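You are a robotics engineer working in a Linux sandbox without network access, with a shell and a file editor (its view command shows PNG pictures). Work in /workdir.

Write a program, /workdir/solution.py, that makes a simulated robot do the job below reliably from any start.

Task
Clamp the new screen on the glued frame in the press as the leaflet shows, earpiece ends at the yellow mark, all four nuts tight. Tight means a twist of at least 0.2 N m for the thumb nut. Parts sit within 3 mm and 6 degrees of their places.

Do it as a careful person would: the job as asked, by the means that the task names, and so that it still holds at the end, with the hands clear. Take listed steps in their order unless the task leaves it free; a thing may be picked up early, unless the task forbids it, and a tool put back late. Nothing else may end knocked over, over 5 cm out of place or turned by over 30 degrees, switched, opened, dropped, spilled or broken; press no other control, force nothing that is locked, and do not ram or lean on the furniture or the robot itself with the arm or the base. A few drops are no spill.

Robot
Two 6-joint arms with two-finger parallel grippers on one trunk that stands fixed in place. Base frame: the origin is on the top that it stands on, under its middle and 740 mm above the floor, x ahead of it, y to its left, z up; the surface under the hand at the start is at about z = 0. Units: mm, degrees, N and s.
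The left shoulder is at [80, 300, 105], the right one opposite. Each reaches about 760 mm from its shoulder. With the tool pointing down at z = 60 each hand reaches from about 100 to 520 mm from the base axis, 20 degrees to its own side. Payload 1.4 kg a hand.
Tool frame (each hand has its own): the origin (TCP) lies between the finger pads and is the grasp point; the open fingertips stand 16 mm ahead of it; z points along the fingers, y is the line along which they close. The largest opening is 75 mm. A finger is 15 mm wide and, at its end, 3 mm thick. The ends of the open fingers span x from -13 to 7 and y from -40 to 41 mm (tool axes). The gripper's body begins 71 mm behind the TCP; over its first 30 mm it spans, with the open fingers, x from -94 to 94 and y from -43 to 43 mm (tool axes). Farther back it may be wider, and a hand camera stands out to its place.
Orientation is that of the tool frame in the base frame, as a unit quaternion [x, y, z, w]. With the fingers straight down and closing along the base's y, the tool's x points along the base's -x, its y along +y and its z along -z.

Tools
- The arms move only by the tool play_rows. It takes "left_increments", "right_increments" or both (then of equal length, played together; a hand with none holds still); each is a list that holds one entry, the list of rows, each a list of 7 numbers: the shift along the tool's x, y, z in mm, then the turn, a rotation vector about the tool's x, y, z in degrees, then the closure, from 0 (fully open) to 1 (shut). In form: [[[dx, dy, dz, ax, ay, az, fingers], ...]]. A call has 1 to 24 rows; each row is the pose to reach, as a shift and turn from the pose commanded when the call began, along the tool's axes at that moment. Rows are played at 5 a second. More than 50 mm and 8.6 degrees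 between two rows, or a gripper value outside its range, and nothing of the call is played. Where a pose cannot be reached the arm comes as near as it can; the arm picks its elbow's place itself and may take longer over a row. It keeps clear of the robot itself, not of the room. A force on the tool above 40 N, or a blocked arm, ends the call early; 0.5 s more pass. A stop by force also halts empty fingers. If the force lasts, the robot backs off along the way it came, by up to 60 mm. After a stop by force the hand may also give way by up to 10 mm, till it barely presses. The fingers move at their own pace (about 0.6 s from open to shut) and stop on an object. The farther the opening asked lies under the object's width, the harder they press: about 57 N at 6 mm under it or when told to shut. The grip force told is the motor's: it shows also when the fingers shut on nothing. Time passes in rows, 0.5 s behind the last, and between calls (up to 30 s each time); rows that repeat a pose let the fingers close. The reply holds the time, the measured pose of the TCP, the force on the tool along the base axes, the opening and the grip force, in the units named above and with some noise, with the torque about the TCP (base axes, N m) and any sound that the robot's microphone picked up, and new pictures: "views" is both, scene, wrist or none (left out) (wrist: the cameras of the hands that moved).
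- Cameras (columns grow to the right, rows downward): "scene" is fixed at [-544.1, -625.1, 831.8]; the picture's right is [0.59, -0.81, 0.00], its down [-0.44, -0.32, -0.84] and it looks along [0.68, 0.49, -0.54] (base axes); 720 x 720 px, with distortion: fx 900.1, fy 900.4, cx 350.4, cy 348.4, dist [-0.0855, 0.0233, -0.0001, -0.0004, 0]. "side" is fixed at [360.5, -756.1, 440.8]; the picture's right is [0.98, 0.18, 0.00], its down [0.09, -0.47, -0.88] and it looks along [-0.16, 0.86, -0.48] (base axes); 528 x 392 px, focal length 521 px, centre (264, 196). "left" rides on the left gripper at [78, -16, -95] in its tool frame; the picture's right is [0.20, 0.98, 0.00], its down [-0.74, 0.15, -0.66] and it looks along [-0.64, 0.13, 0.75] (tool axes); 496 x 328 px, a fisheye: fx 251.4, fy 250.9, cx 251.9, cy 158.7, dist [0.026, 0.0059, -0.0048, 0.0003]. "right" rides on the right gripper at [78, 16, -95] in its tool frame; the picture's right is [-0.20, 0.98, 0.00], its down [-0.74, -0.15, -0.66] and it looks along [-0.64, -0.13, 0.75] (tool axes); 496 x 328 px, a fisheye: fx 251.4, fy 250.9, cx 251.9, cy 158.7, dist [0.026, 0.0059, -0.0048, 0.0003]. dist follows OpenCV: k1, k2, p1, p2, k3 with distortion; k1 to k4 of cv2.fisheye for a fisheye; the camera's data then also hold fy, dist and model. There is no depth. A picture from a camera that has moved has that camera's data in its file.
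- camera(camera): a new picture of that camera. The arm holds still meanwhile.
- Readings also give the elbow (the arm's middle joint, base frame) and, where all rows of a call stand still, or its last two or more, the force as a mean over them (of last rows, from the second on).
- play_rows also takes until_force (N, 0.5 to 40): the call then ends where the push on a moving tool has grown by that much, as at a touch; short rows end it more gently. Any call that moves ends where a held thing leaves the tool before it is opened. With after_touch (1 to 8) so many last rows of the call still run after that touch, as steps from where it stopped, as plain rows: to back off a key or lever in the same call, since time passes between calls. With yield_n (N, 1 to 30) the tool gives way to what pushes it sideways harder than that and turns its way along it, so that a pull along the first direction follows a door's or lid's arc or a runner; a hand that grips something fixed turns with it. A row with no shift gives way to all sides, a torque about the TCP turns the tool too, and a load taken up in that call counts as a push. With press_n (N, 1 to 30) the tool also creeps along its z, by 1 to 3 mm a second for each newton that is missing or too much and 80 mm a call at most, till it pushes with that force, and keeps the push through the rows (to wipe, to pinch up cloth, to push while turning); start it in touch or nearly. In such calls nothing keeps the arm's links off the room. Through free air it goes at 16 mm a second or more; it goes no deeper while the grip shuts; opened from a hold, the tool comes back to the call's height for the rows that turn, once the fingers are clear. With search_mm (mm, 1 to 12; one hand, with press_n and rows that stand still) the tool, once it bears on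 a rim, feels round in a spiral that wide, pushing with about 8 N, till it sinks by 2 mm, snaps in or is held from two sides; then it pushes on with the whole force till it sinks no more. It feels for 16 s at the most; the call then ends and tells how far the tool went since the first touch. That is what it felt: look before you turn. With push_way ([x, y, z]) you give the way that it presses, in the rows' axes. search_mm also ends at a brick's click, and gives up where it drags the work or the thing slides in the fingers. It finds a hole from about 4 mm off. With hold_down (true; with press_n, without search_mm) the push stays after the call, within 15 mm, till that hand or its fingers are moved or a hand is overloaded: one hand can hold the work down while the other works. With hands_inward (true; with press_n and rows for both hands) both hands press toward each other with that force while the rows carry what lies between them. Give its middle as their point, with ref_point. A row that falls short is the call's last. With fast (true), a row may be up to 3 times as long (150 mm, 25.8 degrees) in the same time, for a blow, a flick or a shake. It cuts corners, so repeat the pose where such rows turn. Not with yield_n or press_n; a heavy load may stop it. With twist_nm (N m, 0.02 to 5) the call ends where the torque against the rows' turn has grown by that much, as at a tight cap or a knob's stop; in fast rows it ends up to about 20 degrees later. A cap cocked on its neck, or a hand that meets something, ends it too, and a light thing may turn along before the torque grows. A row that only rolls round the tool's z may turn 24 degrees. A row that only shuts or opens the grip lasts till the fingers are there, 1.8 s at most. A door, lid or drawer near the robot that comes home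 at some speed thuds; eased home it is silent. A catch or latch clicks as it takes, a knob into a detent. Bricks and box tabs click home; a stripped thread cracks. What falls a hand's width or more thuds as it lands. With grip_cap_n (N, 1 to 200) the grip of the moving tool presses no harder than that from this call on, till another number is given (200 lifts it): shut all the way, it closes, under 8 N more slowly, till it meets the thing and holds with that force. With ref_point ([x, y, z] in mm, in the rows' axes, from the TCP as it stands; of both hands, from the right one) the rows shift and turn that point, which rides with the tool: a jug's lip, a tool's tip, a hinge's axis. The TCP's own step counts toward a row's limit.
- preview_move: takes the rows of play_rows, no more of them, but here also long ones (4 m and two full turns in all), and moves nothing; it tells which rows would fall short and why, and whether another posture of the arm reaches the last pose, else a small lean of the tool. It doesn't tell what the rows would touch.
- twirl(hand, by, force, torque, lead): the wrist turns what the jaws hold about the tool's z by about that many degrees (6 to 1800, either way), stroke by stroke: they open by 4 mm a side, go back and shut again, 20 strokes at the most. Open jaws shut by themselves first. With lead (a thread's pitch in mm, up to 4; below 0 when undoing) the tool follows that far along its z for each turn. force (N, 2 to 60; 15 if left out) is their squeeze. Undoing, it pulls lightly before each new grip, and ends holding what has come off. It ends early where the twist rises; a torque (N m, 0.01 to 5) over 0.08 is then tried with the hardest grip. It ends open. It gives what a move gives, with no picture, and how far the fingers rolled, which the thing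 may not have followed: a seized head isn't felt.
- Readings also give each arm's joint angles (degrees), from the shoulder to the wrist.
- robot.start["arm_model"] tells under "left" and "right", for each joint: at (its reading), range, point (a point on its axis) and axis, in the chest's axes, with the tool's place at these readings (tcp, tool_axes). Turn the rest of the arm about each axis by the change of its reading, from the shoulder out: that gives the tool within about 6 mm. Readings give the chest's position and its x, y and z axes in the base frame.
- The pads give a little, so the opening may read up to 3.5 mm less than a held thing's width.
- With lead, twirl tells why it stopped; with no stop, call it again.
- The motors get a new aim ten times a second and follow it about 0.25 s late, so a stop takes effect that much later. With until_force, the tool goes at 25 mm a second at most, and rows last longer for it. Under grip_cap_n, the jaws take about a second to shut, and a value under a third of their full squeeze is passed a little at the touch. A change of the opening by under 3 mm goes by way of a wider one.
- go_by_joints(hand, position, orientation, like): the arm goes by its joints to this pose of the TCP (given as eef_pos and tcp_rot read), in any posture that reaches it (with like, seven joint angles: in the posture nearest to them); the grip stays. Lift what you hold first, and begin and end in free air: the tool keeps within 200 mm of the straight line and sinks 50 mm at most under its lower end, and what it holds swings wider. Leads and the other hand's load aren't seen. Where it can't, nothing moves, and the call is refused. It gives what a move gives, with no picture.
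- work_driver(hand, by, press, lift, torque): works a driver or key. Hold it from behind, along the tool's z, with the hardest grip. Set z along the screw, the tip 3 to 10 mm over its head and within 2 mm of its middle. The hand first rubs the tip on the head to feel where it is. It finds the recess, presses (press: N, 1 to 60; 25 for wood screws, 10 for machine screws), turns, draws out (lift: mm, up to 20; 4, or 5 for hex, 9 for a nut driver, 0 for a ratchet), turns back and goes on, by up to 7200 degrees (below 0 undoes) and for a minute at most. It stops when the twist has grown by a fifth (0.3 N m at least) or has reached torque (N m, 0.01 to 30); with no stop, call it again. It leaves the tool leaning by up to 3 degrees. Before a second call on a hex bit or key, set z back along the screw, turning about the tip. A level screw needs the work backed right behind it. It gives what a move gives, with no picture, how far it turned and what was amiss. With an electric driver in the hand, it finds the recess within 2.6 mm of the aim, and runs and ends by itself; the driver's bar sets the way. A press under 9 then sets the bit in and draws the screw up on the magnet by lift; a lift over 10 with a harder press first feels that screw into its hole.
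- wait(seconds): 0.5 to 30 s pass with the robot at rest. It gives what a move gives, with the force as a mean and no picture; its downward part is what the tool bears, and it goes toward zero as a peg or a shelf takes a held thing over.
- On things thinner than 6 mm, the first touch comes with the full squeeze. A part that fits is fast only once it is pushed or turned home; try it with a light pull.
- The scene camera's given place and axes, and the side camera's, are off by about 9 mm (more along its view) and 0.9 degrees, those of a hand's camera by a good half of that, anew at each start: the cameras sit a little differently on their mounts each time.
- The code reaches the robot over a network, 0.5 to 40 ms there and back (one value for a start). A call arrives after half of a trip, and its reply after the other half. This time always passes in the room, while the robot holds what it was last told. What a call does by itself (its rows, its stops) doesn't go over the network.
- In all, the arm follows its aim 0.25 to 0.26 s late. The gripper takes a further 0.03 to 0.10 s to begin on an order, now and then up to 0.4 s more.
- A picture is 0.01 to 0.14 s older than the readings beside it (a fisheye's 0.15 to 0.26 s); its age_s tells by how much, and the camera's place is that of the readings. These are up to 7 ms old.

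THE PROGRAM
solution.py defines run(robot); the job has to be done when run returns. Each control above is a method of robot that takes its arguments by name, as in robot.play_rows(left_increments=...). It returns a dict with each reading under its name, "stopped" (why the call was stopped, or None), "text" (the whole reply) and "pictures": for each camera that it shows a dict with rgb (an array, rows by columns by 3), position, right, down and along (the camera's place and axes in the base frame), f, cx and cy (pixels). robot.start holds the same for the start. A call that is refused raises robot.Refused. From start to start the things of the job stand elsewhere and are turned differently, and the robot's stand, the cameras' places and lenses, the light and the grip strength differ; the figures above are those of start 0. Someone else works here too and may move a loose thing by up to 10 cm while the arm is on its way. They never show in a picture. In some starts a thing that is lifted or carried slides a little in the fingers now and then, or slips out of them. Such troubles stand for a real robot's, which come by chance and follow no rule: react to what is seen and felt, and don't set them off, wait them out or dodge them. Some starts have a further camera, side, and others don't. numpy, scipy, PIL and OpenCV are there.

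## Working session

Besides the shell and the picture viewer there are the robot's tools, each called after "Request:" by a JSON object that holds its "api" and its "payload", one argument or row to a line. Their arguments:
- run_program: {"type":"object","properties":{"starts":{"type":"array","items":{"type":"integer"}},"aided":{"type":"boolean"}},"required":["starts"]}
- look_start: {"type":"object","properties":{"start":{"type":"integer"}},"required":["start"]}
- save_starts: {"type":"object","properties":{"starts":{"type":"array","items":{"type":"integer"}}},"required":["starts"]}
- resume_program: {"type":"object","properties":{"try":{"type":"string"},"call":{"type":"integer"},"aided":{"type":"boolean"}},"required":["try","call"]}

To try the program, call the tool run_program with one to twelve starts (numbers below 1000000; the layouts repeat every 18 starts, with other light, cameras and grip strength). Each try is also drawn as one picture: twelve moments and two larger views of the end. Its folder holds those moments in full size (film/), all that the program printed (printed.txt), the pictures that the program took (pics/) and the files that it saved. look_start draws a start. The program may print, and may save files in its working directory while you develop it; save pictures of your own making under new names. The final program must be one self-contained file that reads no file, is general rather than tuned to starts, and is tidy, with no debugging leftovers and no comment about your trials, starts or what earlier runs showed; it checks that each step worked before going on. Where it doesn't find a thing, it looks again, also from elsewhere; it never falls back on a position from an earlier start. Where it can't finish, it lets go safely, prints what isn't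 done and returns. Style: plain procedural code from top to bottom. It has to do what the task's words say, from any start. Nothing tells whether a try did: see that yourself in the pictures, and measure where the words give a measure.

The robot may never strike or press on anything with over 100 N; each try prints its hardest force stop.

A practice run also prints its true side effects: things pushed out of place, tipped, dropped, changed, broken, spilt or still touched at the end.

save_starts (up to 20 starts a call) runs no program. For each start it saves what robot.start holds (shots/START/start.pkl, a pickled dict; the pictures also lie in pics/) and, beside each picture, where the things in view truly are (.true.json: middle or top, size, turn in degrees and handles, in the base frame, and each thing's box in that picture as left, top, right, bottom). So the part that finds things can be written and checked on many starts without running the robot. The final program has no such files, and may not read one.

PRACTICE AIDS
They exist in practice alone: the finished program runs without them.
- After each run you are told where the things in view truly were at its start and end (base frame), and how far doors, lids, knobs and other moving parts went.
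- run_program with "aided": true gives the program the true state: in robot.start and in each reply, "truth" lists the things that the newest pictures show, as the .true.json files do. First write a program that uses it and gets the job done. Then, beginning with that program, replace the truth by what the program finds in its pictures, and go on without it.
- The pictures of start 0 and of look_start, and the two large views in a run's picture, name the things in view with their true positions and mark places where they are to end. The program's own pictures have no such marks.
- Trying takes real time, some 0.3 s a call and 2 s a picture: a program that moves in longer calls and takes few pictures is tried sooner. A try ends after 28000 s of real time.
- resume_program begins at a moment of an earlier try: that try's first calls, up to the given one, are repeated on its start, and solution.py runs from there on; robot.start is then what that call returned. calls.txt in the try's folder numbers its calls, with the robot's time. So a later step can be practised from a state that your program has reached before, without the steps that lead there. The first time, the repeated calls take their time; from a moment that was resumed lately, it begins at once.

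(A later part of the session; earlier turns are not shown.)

```bash
cd /workdir && wc -l src/* && ls runs | tail -30
```

```text
   179 src/a_geometry.py
   391 src/b_vision.py
    99 src/c_motion.py
   291 src/d_parts.py
   295 src/e_planning.py
   445 src/f_handling.py
   111 src/g_nuts.py
   132 src/h_job.py
    16 src/y_debug.py
    18 src/z_main.py
  1977 total
023_start28
023_start30
023_start32
023_start34
023_start35
024_start2
025_start0
025_start1
025_start10
025_start11
025_start12
025_start15
025_start16
025_start17
025_start2
025_start3
025_start5
025_start8
026_start2
027_start0
027_start1
027_start10
027_start12
027_start15
027_start17
027_start2
027_start3
027_start5
028_start2
029_start2
```

```bash
cd /workdir && cat src/f_handling.py
```

```text
# ---------------------------------------------------------------- getting about

PARKED = (45, 0, 95, 80, 0, 0)
WIGGLE = np.outer([1.6, -1.4, 1.2, -1, 0.8, -0.6, 0.3, 0], [1, 1, -1, 1, 1, 1] * FRICTION_LAG)


def closure_for(width):
    return float(np.clip(1 - width / 75, 0, 1))


def tool_pose(arm):
    return true_pose(arm, arm.joints)


def raised(arm, joints, rise):
    """A posture with the tool that much higher, leaning or moved outward where the arm cannot keep it as it is."""
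    pose = shift(rise * UP) @ true_pose(arm, joints)
    outward = unit((pose[:3, 3] - foot_of(arm)[:3, 3]) * [1, 1, 0])
    leans, shifts = (a.ravel() for a in np.meshgrid(np.radians(np.arange(40)), np.linspace(0, min(max(rise - 20, 0), 40), 5)))
    options = joints_for(arm, shift(np.outer(shifts, outward)) @ pose
                         @ twist(np.outer(leans, [0, 0, 0, *pose[:3, :3].T @ np.cross(outward, UP)])))
    merit = np.minimum(joint_room(options), 2) - 8 * leans + (rise > 20) * 0.1 * np.minimum(elbow_room(arm, options, arm.opening), 10) - 0.02 * shifts
    return np.clip(options[np.argmax(merit)], JOINT_LOW + 0.02, JOINT_HIGH - 0.02)


def travel(robot, arm, target, closure=None, onward=()):
    """Go to a posture by the lowest way that is clear of everything.

    Gives False, without moving, where the robot finds that the arm cannot get there and through the onward postures.
    """
    heights = widened(obstacle_maps()[-1], 12)
    points, droop, ways = gripper_points(arm.opening, arm), np.zeros(6), []
    if arm.held:
        points, droop = np.vstack([points, solid(arm.held)]), arm.droop
    for tucked, rise in product((False, True), (0, 25, 50, 80, 120)):
        ends = [raised(arm, joints, rise) for joints in (arm.command - droop, target)]
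        middle = [np.array([end[0], -0.1, 1.6, 1.35, end[4], end[5]]) for end in ends] if tucked else []
        stations = [ends[0], *middle, ends[1]]
        path = np.vstack([between(arm, start, end, 20) for start, end in zip(stations, stations[1:])])
        placed = apply(true_pose(arm, path), points)
        gap = (placed[..., 2] - height_at(heights, placed)).min()
        ways.append((max(0, 18 - gap) + 0.01 * rise + 2 * tucked, path, (stations if rise else middle) + [target]))
    ways.sort(key=lambda way: way[0])
    for cost, path, stations in ways:
        if cost < ways[0][0] + 8 and within_reach(robot, arm, np.vstack([path[::len(path) // 17 + 1], target, *onward])):
            note('  travel', arm.name, cost, len(stations))  #D
            glide(robot, arm, *np.add(stations, droop), stride=35.0, closure=closure)
            return True
    return False


def park(robot, arms):
    for arm in arms:
        parked = mirrored(arm, PARKED)
        if np.abs(arm.command - parked).max() > 0.01 and not travel(robot, arm, parked):
            restart_rows(robot, arm, raised(arm, arm.joints, 100))
            restart_rows(robot, arm, parked)


def wiggle(arm, joints):
    """A dying wiggle, which works each joint to the middle of its friction; a small one near the robot's body."""
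    return joints + WIGGLE * np.clip(elbow_room(arm, joints[None], arm.opening) / 8, 0.15, 1)


def way_down(arm, joints):
    """The postures that an arm goes through as it settles from above."""
    return np.vstack([raised(arm, joints, 20), wiggle(arm, joints + arm.droop)[:2]])


def hover(robot, arm, pose, closure=None):
    """Bring the hand over a pose, with the other one out of the way. False where it could not go down to the pose."""
    park(robot, [other for other in ARMS if other is not arm])
    if closure is not None and closure > arm.closure + 0.1:   # open fingers need more room beside the robot's body
        play(robot, arm, [arm.command] * 3, closure)
    joints = joints_for(arm, pose)
    arrived = travel(robot, arm, raised(arm, joints, HOVER), closure, way_down(arm, joints))
    if not arrived:
        shun(arm, pose, 12)
    return arrived


def line_to(arm, pose, stride):
    """Commands that take the tool straight to a pose, and how far they must run ahead for the joints' friction."""
    start = tool_pose(arm)
    step = step_between(start, pose)
    count = int(max(np.linalg.norm(step[:3]) / stride, np.linalg.norm(step[3:]) / 0.08)) + 1
    line = joints_for(arm, start @ twist(np.outer(np.arange(1, count + 1) / count, step)))
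    if joint_room(line[-1]) < -1.5 or line[-1, 2] < FOREARM_BEND + 0.05:
        raise Setback(f'the {arm.name} arm does not reach there')
    return line + arm.droop, np.clip(line[-1] - arm.joints, -FRICTION_LAG, FRICTION_LAG)


def slide(robot, arm, pose, stride=15.0):
    """Move straight to a pose and wiggle there; gives what is left of the way, along the axes of the press."""
    line, lead = line_to(arm, pose, stride)
    play(robot, arm, np.vstack([line[:-1] + lead, wiggle(arm, line[-1])]))
    return pose[:3, 3] - tool_pose(arm)[:3, 3]


def settle(robot, arm, pose, within):
    """Come to rest at a pose in free air, and learn how far the joints droop there, with the load that they bear."""
    for _ in range(3):
        miss = slide(robot, arm, pose)
        if np.linalg.norm(miss) > (25 if arm.held else 9):
            shun(arm, pose, 2)
            raise Setback(f'something is in the way of the {arm.name} hand')
        lag = joints_for(arm, pose) - arm.joints
        if arm.held:
            arm.droop = np.clip(arm.droop + lag - 0.6 * np.clip(lag, -0.4 * FRICTION_LAG, 0.4 * FRICTION_LAG), -0.05, 0.05)
        else:
            arm.droop = np.clip(arm.droop + 0.4 * np.clip(lag, -FRICTION_LAG, FRICTION_LAG), -0.02, 0.02)
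        note('  settle', miss, np.degrees(arm.droop))  #D
        if np.linalg.norm(miss) < within:
            break


def withdraw(robot, arm, rise=HOVER):
    line = np.array([raised(arm, arm.joints, height) for height in np.linspace(0, rise, int(rise / 10) + 2)[1:]])
    play(robot, arm, line + arm.droop + np.clip(line[-1] - arm.joints, -FRICTION_LAG, FRICTION_LAG))


def set_jaws(robot, arm, width):
    play(robot, arm, [arm.command] * 3, closure_for(width))


def grips(arm, kind):
    return arm.closure == 1 and abs(arm.opening + 1 - kind.width) < 3


# ---------------------------------------------------------------- close looks

def observe(robot, arm, of=None):
    """Look, and correct by it the arm's bearings and the pose of what the hand holds. of: a part to be fitted next."""
    if arm.held and not grips(arm, arm.held.kind):
        raise Setback(f'the {arm.held.kind.name} has slipped from the fingers')
    view = look(robot, arm)
    view.heights = widened(table_map(), 1.5)
    if arm.held:
        fit_held(arm, view)
        blank_out(view, view.free, outline(apply(inverse(arm.mount), solid(arm.held)), np.zeros(3)), 4)
    take_bearings(view)
    note('  bearings', view.fit.matched, view.fit.sighted, arm.missed[:3], np.degrees(arm.missed[3:]))  #D
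    view.heights = widened(table_map(of), 1.5) if of else view.heights
    return view


def behind_fingers(points, eye, opening):
    """Which of these points, in tool axes, a finger hides from the eye."""
    x, y, z = np.moveaxis(points[:, None] + unit(eye - points)[:, None] * np.arange(2, 70, 1.5)[:, None], -1, 0)
    inside = (z < 17) & (x < 6.5) & (x > np.interp(z, FINGER_DEPTH, FINGER_BACK) - 1)
    across = np.abs(y) - opening / 2
    return np.any(inside & (across > -0.3) & (across < np.interp(z, FINGER_DEPTH, FINGER_THICKNESS) + 1), 1)


def fit_held(arm, view):
    """Find how the part in the hand lies: it can have slid along the pads and turned about their axis."""
    part, pads = arm.held, shift(-2, 0, 10)
    seat = inverse(pads) @ squared(part.kind, part.pose)

    def edges(view, transform):
        return [(apply(seat, points), directions @ seat[:3, :3].T, cue,
                 clear & ~behind_fingers(apply(arm.mount @ transform @ seat, points), arm.mount[:3, 3], arm.opening))
                for points, directions, cue, clear in part_edges(part.kind, view, transform @ seat)]

    def fitted(guess, spread, reaches):
        return fit_pose(guess, spread, [view], lambda view, poses: inverse(arm.mount) @ poses, edges, reaches, whole=True)

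    if part.kind in LIGHT:   # the grasp tells their height better than the picture does
        fit = max((fitted(shift(x, 0, 0) @ pads, [2, 0.25, 0.1, 0.005, 0.002, 0.005], (3, 2, 2)) for x in (0, 2, -2)),
                  key=lambda fit: fit.score)
    else:
        fit = fitted(pads, [1, 0.25, 0.7, 0.005, 0.012, 0.005], (5, 3, 2, 2))
    slips = [(0, 0, 0), (0, 4, 0), (0, 0, 0.2), (0, 0, -0.2), (4, 0, 0), (-4, 0, 0)] + [(11, 0, 0), (-11, 0, 0)] * (not part.kind.round)
    slid = max((fitted(pads @ twist([x, 0, z, 0, angle, 0]), [3, 0.25, 3, 0.005, 0.12, 0.005], (10, 6, 4, 3, 2))
                for x, z, angle in slips), key=lambda fit: fit.score)
    note('  held', fit.matched, fit.sighted, fit.score, step_between(pads, fit.pose) * [1, 1, 1, 57, 57, 57], 'slid', slid.score, step_between(pads, slid.pose) * [1, 1, 1, 57, 57, 57], 'SLID' * int(slid.score > max(fit.score + 0.15, 0.55) and slid.matched > 20))  #D
    if slid.score > max(fit.score + 0.15, 0.55) and slid.matched > 20:
        fit = slid
    if fit.share > 0.45:
        part.pose = fit.pose @ seat


def refit(robot, arm, part, views):
    """Add a look at a loose part to the views that there are of it, and correct its pose."""
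    views.append(observe(robot, arm, part))
    fit = best_fit(part.kind, part.pose[:3, 3], heading_of(part.pose), views, floor_map(), (14, 9, 6, 4, 3, 2))
    note('  close fit', fit and (fit.pose[:3, 3] - part.pose[:3, 3]), fit and (round(fit.score, 2), round(fit.colour, 2), round(fit.pose[2, 2], 2)))  #D
    if not fit or fit.score < 0.4 or fit.colour < 0.35:
        TABLE.mistaken.append(part)
        raise Setback(f'the {part.kind.name} is not where it was')
    part.pose = fit.pose


def inspect(robot, part):
    """Take a close look at a part for which there seems to be no grasp."""
    maps = obstacle_maps()
    poses = shift(part.pose[:3, 3] + 30 * UP) @ np.array([pointing(*way) for way in product(range(0, 360, 20), (0, 20, 40))])
    costs = np.array([pose_costs(arm, poses, 75, maps, HOVER) for arm in ARMS])
    side, way = np.unravel_index(np.argmin(costs), costs.shape)
    if np.isfinite(costs.min()) and hover(robot, ARMS[side], poses[way], 0):
        refit(robot, ARMS[side], part, [])


# ---------------------------------------------------------------- taking and setting down

def take(robot, plan):
    """Look at a part from close by, plan anew by that look, grasp it and lift it. Gives the plan followed, or None."""
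    arm, part, kind, views = plan.arm, plan.part, plan.part.kind, []
    while not views or np.abs(raised(arm, joints_for(arm, plan.pose @ plan.grasp), HOVER) - arm.joints).max() > 0.25:
        if len(views) > 3 or not hover(robot, arm, plan.pose @ plan.grasp, closure_for(plan.opening)):
            return None
        refit(robot, arm, part, views)
        allowance, plan = plan.cost + 3, plan_move(part, [arm])
        if not plan or plan.cost > allowance:
            return None
    tool = plan.pose @ plan.grasp
    if not within_reach(robot, arm, way_down(arm, joints_for(arm, tool))):
        return shun(arm, tool, 12)
    arm.closure = closure_for(plan.opening)
    slide(robot, arm, shift(20 * UP) @ tool)
    settle(robot, arm, tool, 1.3)
    before = inverse(tool_pose(arm)) @ plan.pose
    set_jaws(robot, arm, 0)
    note('  grip', arm.opening, arm.force, plan.opening, 'tilt', np.degrees(np.arccos(-tool[2, 2])), plan.direct, plan.cost)  #D
    if not grips(arm, kind):
        set_jaws(robot, arm, plan.opening)
        shun(arm, tool, 1)
        raise Setback(f'the fingers missed the {kind.name}')
    TABLE.loose.remove(part)
    arm.held = Record(kind=kind, pose=squared(kind, before), origin=plan.pose)
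    lifted = true_pose(arm, raised(arm, arm.joints, HOVER))
    withdraw(robot, arm)
    if tool_pose(arm)[2, 3] < lifted[2, 3] - 6:   # it is heavy enough to bend the arm
        settle(robot, arm, lifted, 4.0)
    observe(robot, arm)
    return plan


def shove(robot, plan):
    """Push a part along the table, and look where it has got to."""
    arm, part = plan.arm, plan.part
    if hover(robot, arm, plan.start, 1):
        refit(robot, arm, part, [])
        plan = plan_shove(part)
        if plan and plan.arm is arm and hover(robot, arm, plan.start):
            slide(robot, arm, shift(20 * UP) @ plan.start)
            settle(robot, arm, plan.start, 1.5)
            goal, beyond = shift((8 + plan.length) * plan.way) @ plan.start, 0.0
            for _ in range(3):   # the arm gives, so aim farther by what it fell short
                short = slide(robot, arm, shift(beyond * plan.way) @ goal, 4.0) @ plan.way - beyond
                note('  shoved', short, beyond, arm.force)  #D
                if short < 4:
                    break
                beyond += min(short, 20)
            slide(robot, arm, shift(-(short + 8) * plan.way) @ goal)
            withdraw(robot, arm)
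            set_jaws(robot, arm, 25)
            shun(arm, plan.start, 4)   # should the part need another push, then rather a different one
            part.pose = shift(-short * plan.way) @ plan.pose
            refit(robot, arm, part, [])


def in_hand(part):
    """The pose of a held part in the tool's frame."""
    return shift(HELD_BIAS.get(part.kind, 0), 0, 0) @ part.pose


def held_pose(arm):
    return tool_pose(arm) @ in_hand(arm.held)


def holding_at(arm, pose, height):
    """The tool's pose that puts the held part so high over a pose."""
    return shift(np.multiply.outer(height, UP)) @ pose @ inverse(in_hand(arm.held))


def let_go(robot, arm, gap):
    """Take the load off a part that rests on something, open the fingers and draw them up."""
    if arm.held.kind not in LIGHT:
        play(robot, arm, [arm.joints])
    set_jaws(robot, arm, arm.held.kind.width + gap)
    arm.held, arm.droop = None, np.zeros(6)
    withdraw(robot, arm)


def set_down(robot, arm):
    """Put the held part on a spare place or, for want of one, back where it was."""
    kind, maps = arm.held.kind, obstacle_maps()
    places = spare_places(kind, maps)
    for _ in range(4):
        cost, pose = best_rest(arm, kind, inverse(arm.held.pose), maps, places)
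        pose = pose if np.isfinite(cost) else arm.held.origin
        note('  set down', cost, pose[:3, 3], pose[2, 2])  #D
        if hover(robot, arm, holding_at(arm, pose, 0)):
            break
    else:
        raise Setback(f'there is no place to set the {kind.name} down')
    observe(robot, arm)
    settle(robot, arm, holding_at(arm, pose, 20), 2.0)
    settle(robot, arm, holding_at(arm, pose, 6), 1.2)
    slide(robot, arm, holding_at(arm, pose, -1.5), 2.0)
    let_go(robot, arm, 12)
    TABLE.loose.append(Record(kind=kind, pose=pose))
    refit(robot, arm, TABLE.loose[-1], [])


# ---------------------------------------------------------------- putting a part in the press

POKE = np.array([7, 3, 1.5, 0, -2, -4, -6])
# The heights over its seat by which a flat part comes down. The fingertips that hold the screen must stay off the glue.
STAGES = {PAD: (28, 20, 15, 2.5), FRAME: (22, 14, 9, 3), SCREEN: (17, 10, 7), PLATE: (13, 5, -3)}


def lower(robot, arm, seat, aim, heights, afresh=True):
    """Bring the held part down through these heights; afresh, it is first lifted a little to take up the joints' friction.

    The aim, the heights and the place that it gives, where the part came to rest, count from the seat.
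    """
    above, *line = joints_for(arm, holding_at(arm, shift(aim) @ seat, np.append(heights[0] + 10, heights)))
    lead = FRICTION_LAG * np.sign(line[0] - above + 7e-4)   # a joint that hardly moves is always led the same way
    run_up = [raised(arm, arm.joints, 4) - lead, line[0] - 2 * lead, line[0] - lead] if afresh else []
    play(robot, arm, np.vstack([*run_up, line + lead]) + arm.droop)
    return held_pose(arm)[:3, 3] - seat[:3, 3]


def nestle(robot, arm, seat):
    """Bring a flat part down midway between the pegs, to where it is let go. False where it does not get there.

    The pegs are loose in their holes: a part that is forced or dropped past them, or lifted again, throws them out.
    """
    stages, aim, drift = STAGES[arm.held.kind], np.zeros(3), np.zeros(3)
    for _ in range(4):
        observe(robot, arm)
        for rehearsal in range(8):   # in the air, till a stroke runs true
            off = lower(robot, arm, seat, aim + drift, stages[0] + 6 + POKE) - aim - stages[0] * UP
            note('  rehearsed', off, drift)  #D
            if np.linalg.norm(off * [1, 1, 0.25]) < 0.45 + 0.05 * rehearsal:
                break
            drift -= (0.8 if rehearsal < 2 else 0.5) * np.clip(off, -3, 3)
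        level = held_pose(arm)[:2, 2]
        for start, end in zip(stages, stages[1:]):
            landing = lower(robot, arm, seat, aim + drift, np.linspace(start, end, int((start - end) / 2.5) + 2), afresh=False)
            lean = held_pose(arm)[:2, 2] - level
            note('  nestled', end, landing - aim - end * UP, arm.force, np.degrees(lean))  #D
            if end == stages[-1] and landing[2] < ENTRY[arm.held.kind] - 3:
                return True
            if landing[2] > end + 3 or np.linalg.norm(lean) > 0.012:   # it has caught on a peg, and leans away from that
                aim[:2] += np.clip(100 * lean, -1.2, 1.2)
                break
        withdraw(robot, arm, 14)
    return False


def push_home(robot, arm, seat):
    """Push a part that has entered down to its seat. False where it stays well above it."""
    for depth in (2.5, 8):
        slide(robot, arm, holding_at(arm, seat, -depth), 4.0)
        height = held_pose(arm)[2, 3] - seat[2, 3]
        note('  pushed', height, arm.force)  #D
        if height < 1.8:
            break
    return height < (8 if arm.held.kind in (SPACER, BAR) else 3.5)   # these drop the rest of the way by themselves


def insert(robot, arm, seat, finish):
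    """Feel for the hole or stud with short pokes, each where it most likely is after the misses so far.

    finish(robot, arm, seat) takes a part on from where it has entered, and tells whether that went well.
    """
    kind, entry, lean = arm.held.kind, ENTRY[arm.held.kind], tool_pose(arm)[:2, 2]
    spots = np.stack(np.meshgrid(*[np.arange(-7, 7.1, 0.2)] * 2, indexing='ij'), -1)
    chance = 1 / (1 + ((spots - (spots @ lean)[..., None] * lean) ** 2).sum(2) / 3) ** 3   # less sure along the lean
    drift, catch, misses = np.zeros(3), 0.7 if kind is PEG else 1.3, [-0.6]
    for attempt in range(20):
        aim = np.append(spots[np.unravel_index(np.argmax(cv2.GaussianBlur(chance, (0, 0), 3)), chance.shape)], 0)
        if attempt % 5 == 0:
            if attempt:
                slide(robot, arm, holding_at(arm, seat, entry + 12))
            observe(robot, arm)
            rehearsal = lower(robot, arm, seat, aim + drift, entry + 9 + POKE) - (entry + 3) * UP
            drift += 0.8 * np.clip(aim - rehearsal, -3, 3)
            drift[2] = min(drift[2], -0.25 * attempt)
            note('  rehearsed', rehearsal)  #D
        landing = lower(robot, arm, seat, aim + drift, entry + POKE) - entry * UP
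        note('  poke', aim, landing, drift, arm.force)  #D
        if landing[2] < (max(-2.1, np.median(misses) - 0.6) if kind is NUT else -2.1):
            if finish(robot, arm, shift(*landing[:2], 0) @ seat):
                return True
            slide(robot, arm, holding_at(arm, shift(*landing[:2], 0) @ seat, entry + 5), 5.0)
        drift[:2] += 0.6 * np.clip(aim - landing, -2, 2)[:2]
        misses.append(landing[2])
        chance *= 1 - 0.85 * np.exp(-(np.linalg.norm(spots - landing[:2], axis=2) / catch) ** 3)
    return False


def sits_at(kind, goal, views, unseen):
    """Whether the views show a part of this kind at a place in the press; unseen is the answer where that is hidden."""
    expected = shift(0, 0, 5 * (kind is NUT)) @ goal   # a nut is at first only just on its thread
    fit = fit_part(kind, expected, [2, 2, 1.2, 0.03, 0.03, 0.03], views, (8, 6, 4, 3, 2))
    miss = step_between(expected, fit.pose)
    note('  sits', fit.pose[:3, 3] - goal[:3, 3], np.degrees(miss[3:]), fit.score, fit.sighted, fit.colour)  #D
    if fit.sighted < 20:
        return unseen
    shows = fit.score > 0.4 and fit.colour > 0.35 or kind.round and fit.score > 0.8
    return shows and np.abs(miss[:3]).max() < 3.2 and np.abs(miss[3:]).max() < 0.1


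def check_pegs(view):
    """Make sure that no peg has been levered out of its hole."""
    top = np.vstack([ring(radius, PEG.half, count=12) for radius in (1.5, 3, 4.5)])
    for peg in [part for part in TABLE.placed if part.kind is PEG]:
        red, count = mean_colour(crimson, apply(peg.pose, top), view)
        if count >= 24 and red < 0.13 * count:
            TABLE.placed.remove(peg)
    if free_goals(PEG):
        raise Setback('a stop peg has come out of its hole')


def place(robot, arm):
    """Put the held part in the press, trying other places and postures where one fails."""
    kind = arm.held.kind
    for _ in range(4):
        cost, goal, seat = best_seat(arm, kind, inverse(arm.held.pose), obstacle_maps())
        note('  goal', goal[:3, 3], cost)  #D
        if cost > 16:
            break
        if not hover(robot, arm, holding_at(arm, seat, 0)):
            continue
        observe(robot, arm)
        if seat_costs(arm, kind, seat[None], inverse(arm.held.pose), obstacle_maps())[0] > cost + 8:
            continue
        settle(robot, arm, holding_at(arm, seat, ENTRY[kind] + 14), 2.0)
        if nestle(robot, arm, seat) if kind in FLAT else insert(robot, arm, seat, thread_on if kind is NUT else push_home):
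            part = Record(kind=kind, pose=goal, turns=arm.held.turns if kind is NUT else 0)
            let_go(robot, arm, 7)
            view = observe(robot, arm)
            if not sits_at(kind, goal, [view], True):
                raise Setback(f'the {kind.name} does not sit in its place')
            TABLE.placed.append(part)
            return check_pegs(view) if kind in FLAT else None
        withdraw(robot, arm, 30)
        shun(arm, holding_at(arm, seat, 0), 6)
    set_down(robot, arm)
```

```bash
cd /workdir && cat src/g_nuts.py src/h_job.py src/z_main.py
```

```text
# ---------------------------------------------------------------- the nuts

NUT_TRAVEL = 5.6     # turns, and mm, from where a nut takes its thread to where it meets the spacer
NUT_OPENING = 42.0
TIGHT = 0.42         # N m as read; of this the wrist's own friction is up to 0.1


def swing(robot, arm, middle, grasp, start, end, **options):
    """Turn the tool about the vertical through a point, from one heading to another."""
    line = joints_for(arm, shift(middle) @ turn('z', np.linspace(start, end, int(abs(end - start) / 0.13) + 2)) @ grasp)
    return play(robot, arm, line[1:] + arm.droop + FRICTION_LAG * np.tanh(np.diff(line, axis=0) / 0.002), **options)


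def stroke_costs(arm, middle, grasp, headings, maps):
    poses = shift(middle) @ turn('z', headings) @ grasp
    return np.where(joint_room(joints_for(arm, poses)) > 3, pose_costs(arm, poses, NUT_OPENING, maps, 20), np.inf)


def thread_on(robot, arm, seat):
    """Turn the held nut, resting on the tip of its stud, on to the thread, and try it with a light pull."""
    grasp, middle, start = inverse(in_hand(arm.held)), seat[:3, 3], heading_of(seat)
    headings = start - np.radians(np.arange(0, 240, 4))
    blocked = np.append(stroke_costs(arm, middle + 4 * UP, grasp, headings, obstacle_maps()) > 14, True)
    end = headings[np.argmax(blocked[1:])]
    nut, arm.held = arm.held, None   # should the arm stop now, the nut is to stay on its stud
    swing(robot, arm, middle + UP, grasp, start, end)
    height = (tool_pose(arm) @ in_hand(nut))[2, 3]
    line, lead = line_to(arm, shift(*middle[:2], height + 6) @ turn('z', end) @ grasp, 2.0)
    play(robot, arm, line + lead)
    arm.held, nut.turns = nut, (start - end) / (2 * np.pi)
    note('  threaded', np.degrees(start - end), height, held_pose(arm)[2, 3] - height, arm.force, arm.opening)  #D
    if held_pose(arm)[2, 3] < height + 1.6 and height < middle[2] + NUT_TRAVEL:
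        return True
    if slide(robot, arm, shift(middle + 13 * UP) @ turn('z', end) @ grasp, 3.0)[2] > 5:
        return True
    swing(robot, arm, middle + 13 * UP, grasp, end, start)
    return False


def plan_strokes(nut):
    """The arm, the grasp and the first and last heading of the longest stroke that can be made on a nut."""
    maps, middle, strokes = obstacle_maps(nut), nut.pose[:3, 3], []
    for arm, tilt in product(ARMS, (8, 15, 22, 29, 36)):
        grasp, outward = pinch(0, tilt, NUT.half, -3), middle - foot_of(arm)[:3, 3]
        headings = np.arctan2(outward[1], outward[0]) + np.radians(np.arange(180, -181, -4))
        usable = stroke_costs(arm, middle, grasp, headings, maps) < 7
        for run in np.split(np.arange(len(headings)), np.flatnonzero(np.diff(usable)) + 1):
            if usable[run[0]] and len(run) > 8:
                at_hand = np.abs(arm.command - mirrored(arm, PARKED)).max() > 0.01
                strokes.append((len(run) + 15 * at_hand - abs(tilt - 15) / 3, arm, grasp, *headings[run[[0, -1]]]))
    if not strokes:
        raise Setback('neither hand can turn one of the nuts')
    return max(strokes, key=lambda stroke: stroke[0])[1:]


def screw(robot, arm, middle, grasp, start, end):
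    """Turn a gripped nut clockwise toward a heading: briskly while it runs free, else in small steps till it is tight.

    Gives the heading that was reached, and whether the nut is tight.
    """
    heading, torques = start, []
    while heading > end + 0.01:
        if len(torques) >= 2 and max(torques[-2:]) < 0.15:
            stopped = swing(robot, arm, middle, grasp, heading, end, twist_nm=0.12, may_stop=True)['stopped']
            turned = heading_of(turn('z', -(heading + end) / 2) @ tool_pose(arm) @ inverse(grasp))
            heading, torques = (heading + end) / 2 + turned if stopped else end, []
        else:
            step = 0.1 if torques and 0.15 < torques[-1] < TIGHT - 0.1 else 0.05
            swing(robot, arm, middle, grasp, heading, heading - step)
            heading, torques = heading - step, torques + [arm.torque[2]]
        note('    screw', np.degrees(start - heading), arm.torque[2], np.degrees(arm.command - arm.joints)[5], arm.force, arm.opening)  #D
        if torques and (torques[-1] > TIGHT + 0.15 or sum(torques[-3:]) > 3 * TIGHT):   # a single reading is noisy
            return heading, True
    return heading, False


def run_down(robot, nut, turns):
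    """Turn a nut, stroke by stroke, till it has made so many turns in all or is tight. Tells whether it is tight."""
    def middle():
        return nut.pose[:3, 3] + max(0, NUT_TRAVEL - nut.turns) * UP

    arm, grasp, start, end = plan_strokes(nut)
    note('nut', arm.name, nut.pose[:2, 3], nut.turns, turns, np.degrees(start - end), np.degrees(np.arccos(-grasp[2, 2])))  #D
    if not hover(robot, arm, shift(middle()) @ turn('z', start) @ grasp, closure_for(NUT_OPENING)):
        raise Setback('the hand cannot get at one of the nuts')
    observe(robot, arm)
    while True:
        slide(robot, arm, shift(middle()) @ turn('z', start) @ grasp)
        set_jaws(robot, arm, 0)
        if not grips(arm, NUT):
            TABLE.placed.remove(nut)
            raise Setback('one of the nuts is not on its stud')
        heading, tight = screw(robot, arm, middle(), grasp, start, max(end, start - 2 * np.pi * max(turns - nut.turns, 0.04)))
        nut.turns += (start - heading) / (2 * np.pi)
        set_jaws(robot, arm, NUT_OPENING)
        if tight or nut.turns > turns - 0.1:
            withdraw(robot, arm, 30)
            return tight
        swing(robot, arm, middle(), grasp, heading, start)


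def tighten(robot):
    """One round over the nuts, crosswise, so that the bars come down evenly. Tells whether all were tight as found."""
    nuts = [part for goal in NUT.goals for part in TABLE.placed if part.pose is goal]
    turns = max(NUT_TRAVEL - 0.6, min(nut.turns for nut in nuts) + 0.6)
    before = [nut.turns for nut in nuts]
    tight = [run_down(robot, nut, turns) for nut in nuts]
    note('round', tight, np.array([nut.turns for nut in nuts]))  #D
    return all(tight) and max(nut.turns - earlier for nut, earlier in zip(nuts, before)) < 25 / 360


# ---------------------------------------------------------------- the job

SURVEY = [(45, 0, 95, 80, 10, -50), (35, 5, 95, 75, 20, -65), (25, 10, 90, 75, 25, -60), (20, -5, 100, 70, 0, -55),
          (-5, 15, 85, 75, 30, -80), (-5, 0, 95, 75, 20, -90), (-20, -5, 100, 75, 5, -95), (-10, 5, 90, 65, 0, 20),
          (-40, 15, 75, 70, 0, 0), (-70, 5, 95, 80, -20, 70)]
READY = (10, 5, 90, 65, 0, 0)


def survey_postures(arm, round_number):
    """Where an arm looks from; each round a little differently."""
    change = np.array([7, 2, -4, 0, 8, 15]) * np.sin(round_number * np.array([2.0, 1.1, 1.1, 0, 4.0, 5.0]))
    return [mirrored(arm, posture + change) for posture in SURVEY]


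def prepare(robot):
    """Calibrate the hand cameras and the arms, and find the press, the leaflet and the parts."""
    take_readings(robot.start)
    views = []
    for arm in ARMS:
        restart_rows(robot, arm, mirrored(arm, READY))
        glide(robot, arm, backward(arm, shift(380, 400 * arm.side, 260) @ pointing(25 * arm.side, 60)))
        fingers = [look(robot, arm)]
        set_jaws(robot, arm, 25)
        arm.mount = calibrate_mount(arm, fingers + [look(robot, arm)]).pose
        for round_number in range(3):
            own = []
            for posture in survey_postures(arm, round_number):
                glide(robot, arm, posture, closure=0)
                own.append(look(robot, arm))
            glide(robot, arm, mirrored(arm, READY), mirrored(arm, PARKED))
            if calibrate_arm(arm, own):
                break
        else:
            raise Setback('the press is not to be seen')
        views += own
    find_leaflet(views)
    find_parts(views)


def next_kind():
    """The first kind of part, in the order of the leaflet, that is not all in the press; None if there is none."""
    return next((kind for kind in KINDS if free_goals(kind)), None)


def survey(robot, round_number):
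    """Look the whole table over again, and the press for parts that went in after all."""
    views, kind = [], next_kind()
    park(robot, ARMS)
    for arm in ARMS:
        for posture in survey_postures(arm, round_number):
            glide(robot, arm, posture, closure=0)
            views.append(observe(robot, arm))
            views[-1].heights = None
        glide(robot, arm, mirrored(arm, READY), mirrored(arm, PARKED))
    for goal in free_goals(kind) if kind else []:
        if sits_at(kind, goal, views_of(goal[:3, 3], views, 3), False):
            TABLE.placed.append(Record(kind=kind, pose=goal, turns=0.0))
    find_parts(views)


def choose(parts):
    """The plan for the part to be moved next. One that lies on its side goes first, while it has the choice of places."""
    lying = cheapest(plan_move(part, ARMS) for part in parts if abs(part.pose[2, 2]) < 0.5)
    if lying and lying.cost < 24:
        return lying
    first = cheapest(plan_direct(part, ARMS, obstacle_maps(part)) for part in parts)
    return plan_move(first.part, ARMS) if first else cheapest(plan_move(part, ARMS) for part in parts)


def install(robot, kind):
    """Move one part of this kind a step nearer to its place: into the press, or to where it is easier to take."""
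    parts = [part for part in TABLE.loose if part.kind is kind]
    plan = choose(parts)
    if not plan:
        for part in parts:
            inspect(robot, part)
        plan = choose(parts)
    push = cheapest(plan_shove(part) for part in parts) if not plan or plan.cost > 20 else None
    if push and cheapest([plan, push]) is push:
        note('shove', kind.name, push.arm.name, push.part.pose[:3, 3], push.way * push.length, push.cost)  #D
        return shove(robot, push)
    if not plan:
        TABLE.mistaken += parts
        raise Setback(f'no {kind.name} is within reach' if parts else f'no {kind.name} is to be seen')
    note(kind.name, plan.arm.name, plan.pose[:3, 3], plan.pose[2, 2], plan.direct, plan.cost)  #D
    plan = take(robot, plan)
    if plan:
        (place if plan.direct else set_down)(robot, plan.arm)


def free_hands(robot):
    """Lift the hands out of the work, set down what they still hold, and park them."""
    for arm in ARMS:
        if np.abs(arm.command - mirrored(arm, PARKED)).max() < 0.01:
            continue
        if not (arm.held and grips(arm, arm.held.kind)):
            arm.held, arm.droop = None, np.zeros(6)
            set_jaws(robot, arm, arm.opening + 8)
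        withdraw(robot, arm)
        if arm.held:
            observe(robot, arm)
            set_down(robot, arm)
        park(robot, [arm])


def assemble(robot):
    """Work through the leaflet; after each setback free the hands and look afresh. Tells whether all is done."""
    steps, setbacks, upset, rounds = [], [], False, 0
    while steps.count(len(TABLE.placed)) < 40 and setbacks.count(len(TABLE.placed)) < 7 and rounds < 10:
        steps.append(len(TABLE.placed))
        checkpoint(robot)  #D
        kind = next_kind()
        try:
            if upset:
                free_hands(robot)
                if kind:
                    survey(robot, len(setbacks))
                upset = False
            elif kind:
                install(robot, kind)
            elif tighten(robot):
                return True
            else:
                rounds += 1
        except (Setback, robot.Refused, np.linalg.LinAlgError) as problem:
            print(f'Setback: {problem}.')
            note('SETBACK', problem)  #D
            setbacks.append(len(TABLE.placed))
            upset = True
    return False


def run(robot):
    robot = Counted(robot); log('start', truth=robot.start.get('truth'))  #D
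    try:
        if 'STATE' in globals(): restore(STATE); take_readings(robot.start); return assemble(robot)  #D
        prepare(robot)
    except (Setback, robot.Refused) as problem:
        print(f'Nothing is done: {problem}.')
        return
    done = assemble(robot)
    for _ in range(3):
        with suppress(Setback, robot.Refused):
            free_hands(robot)
    missing = [f'{len(free_goals(kind))} x {kind.name}' for kind in KINDS if free_goals(kind)]
    if missing:
        print(f"Not in the press: {', '.join(missing)}.")
    print('The screen is clamped and all four nuts are tight.' if done else 'The nuts are not all tight.')
```

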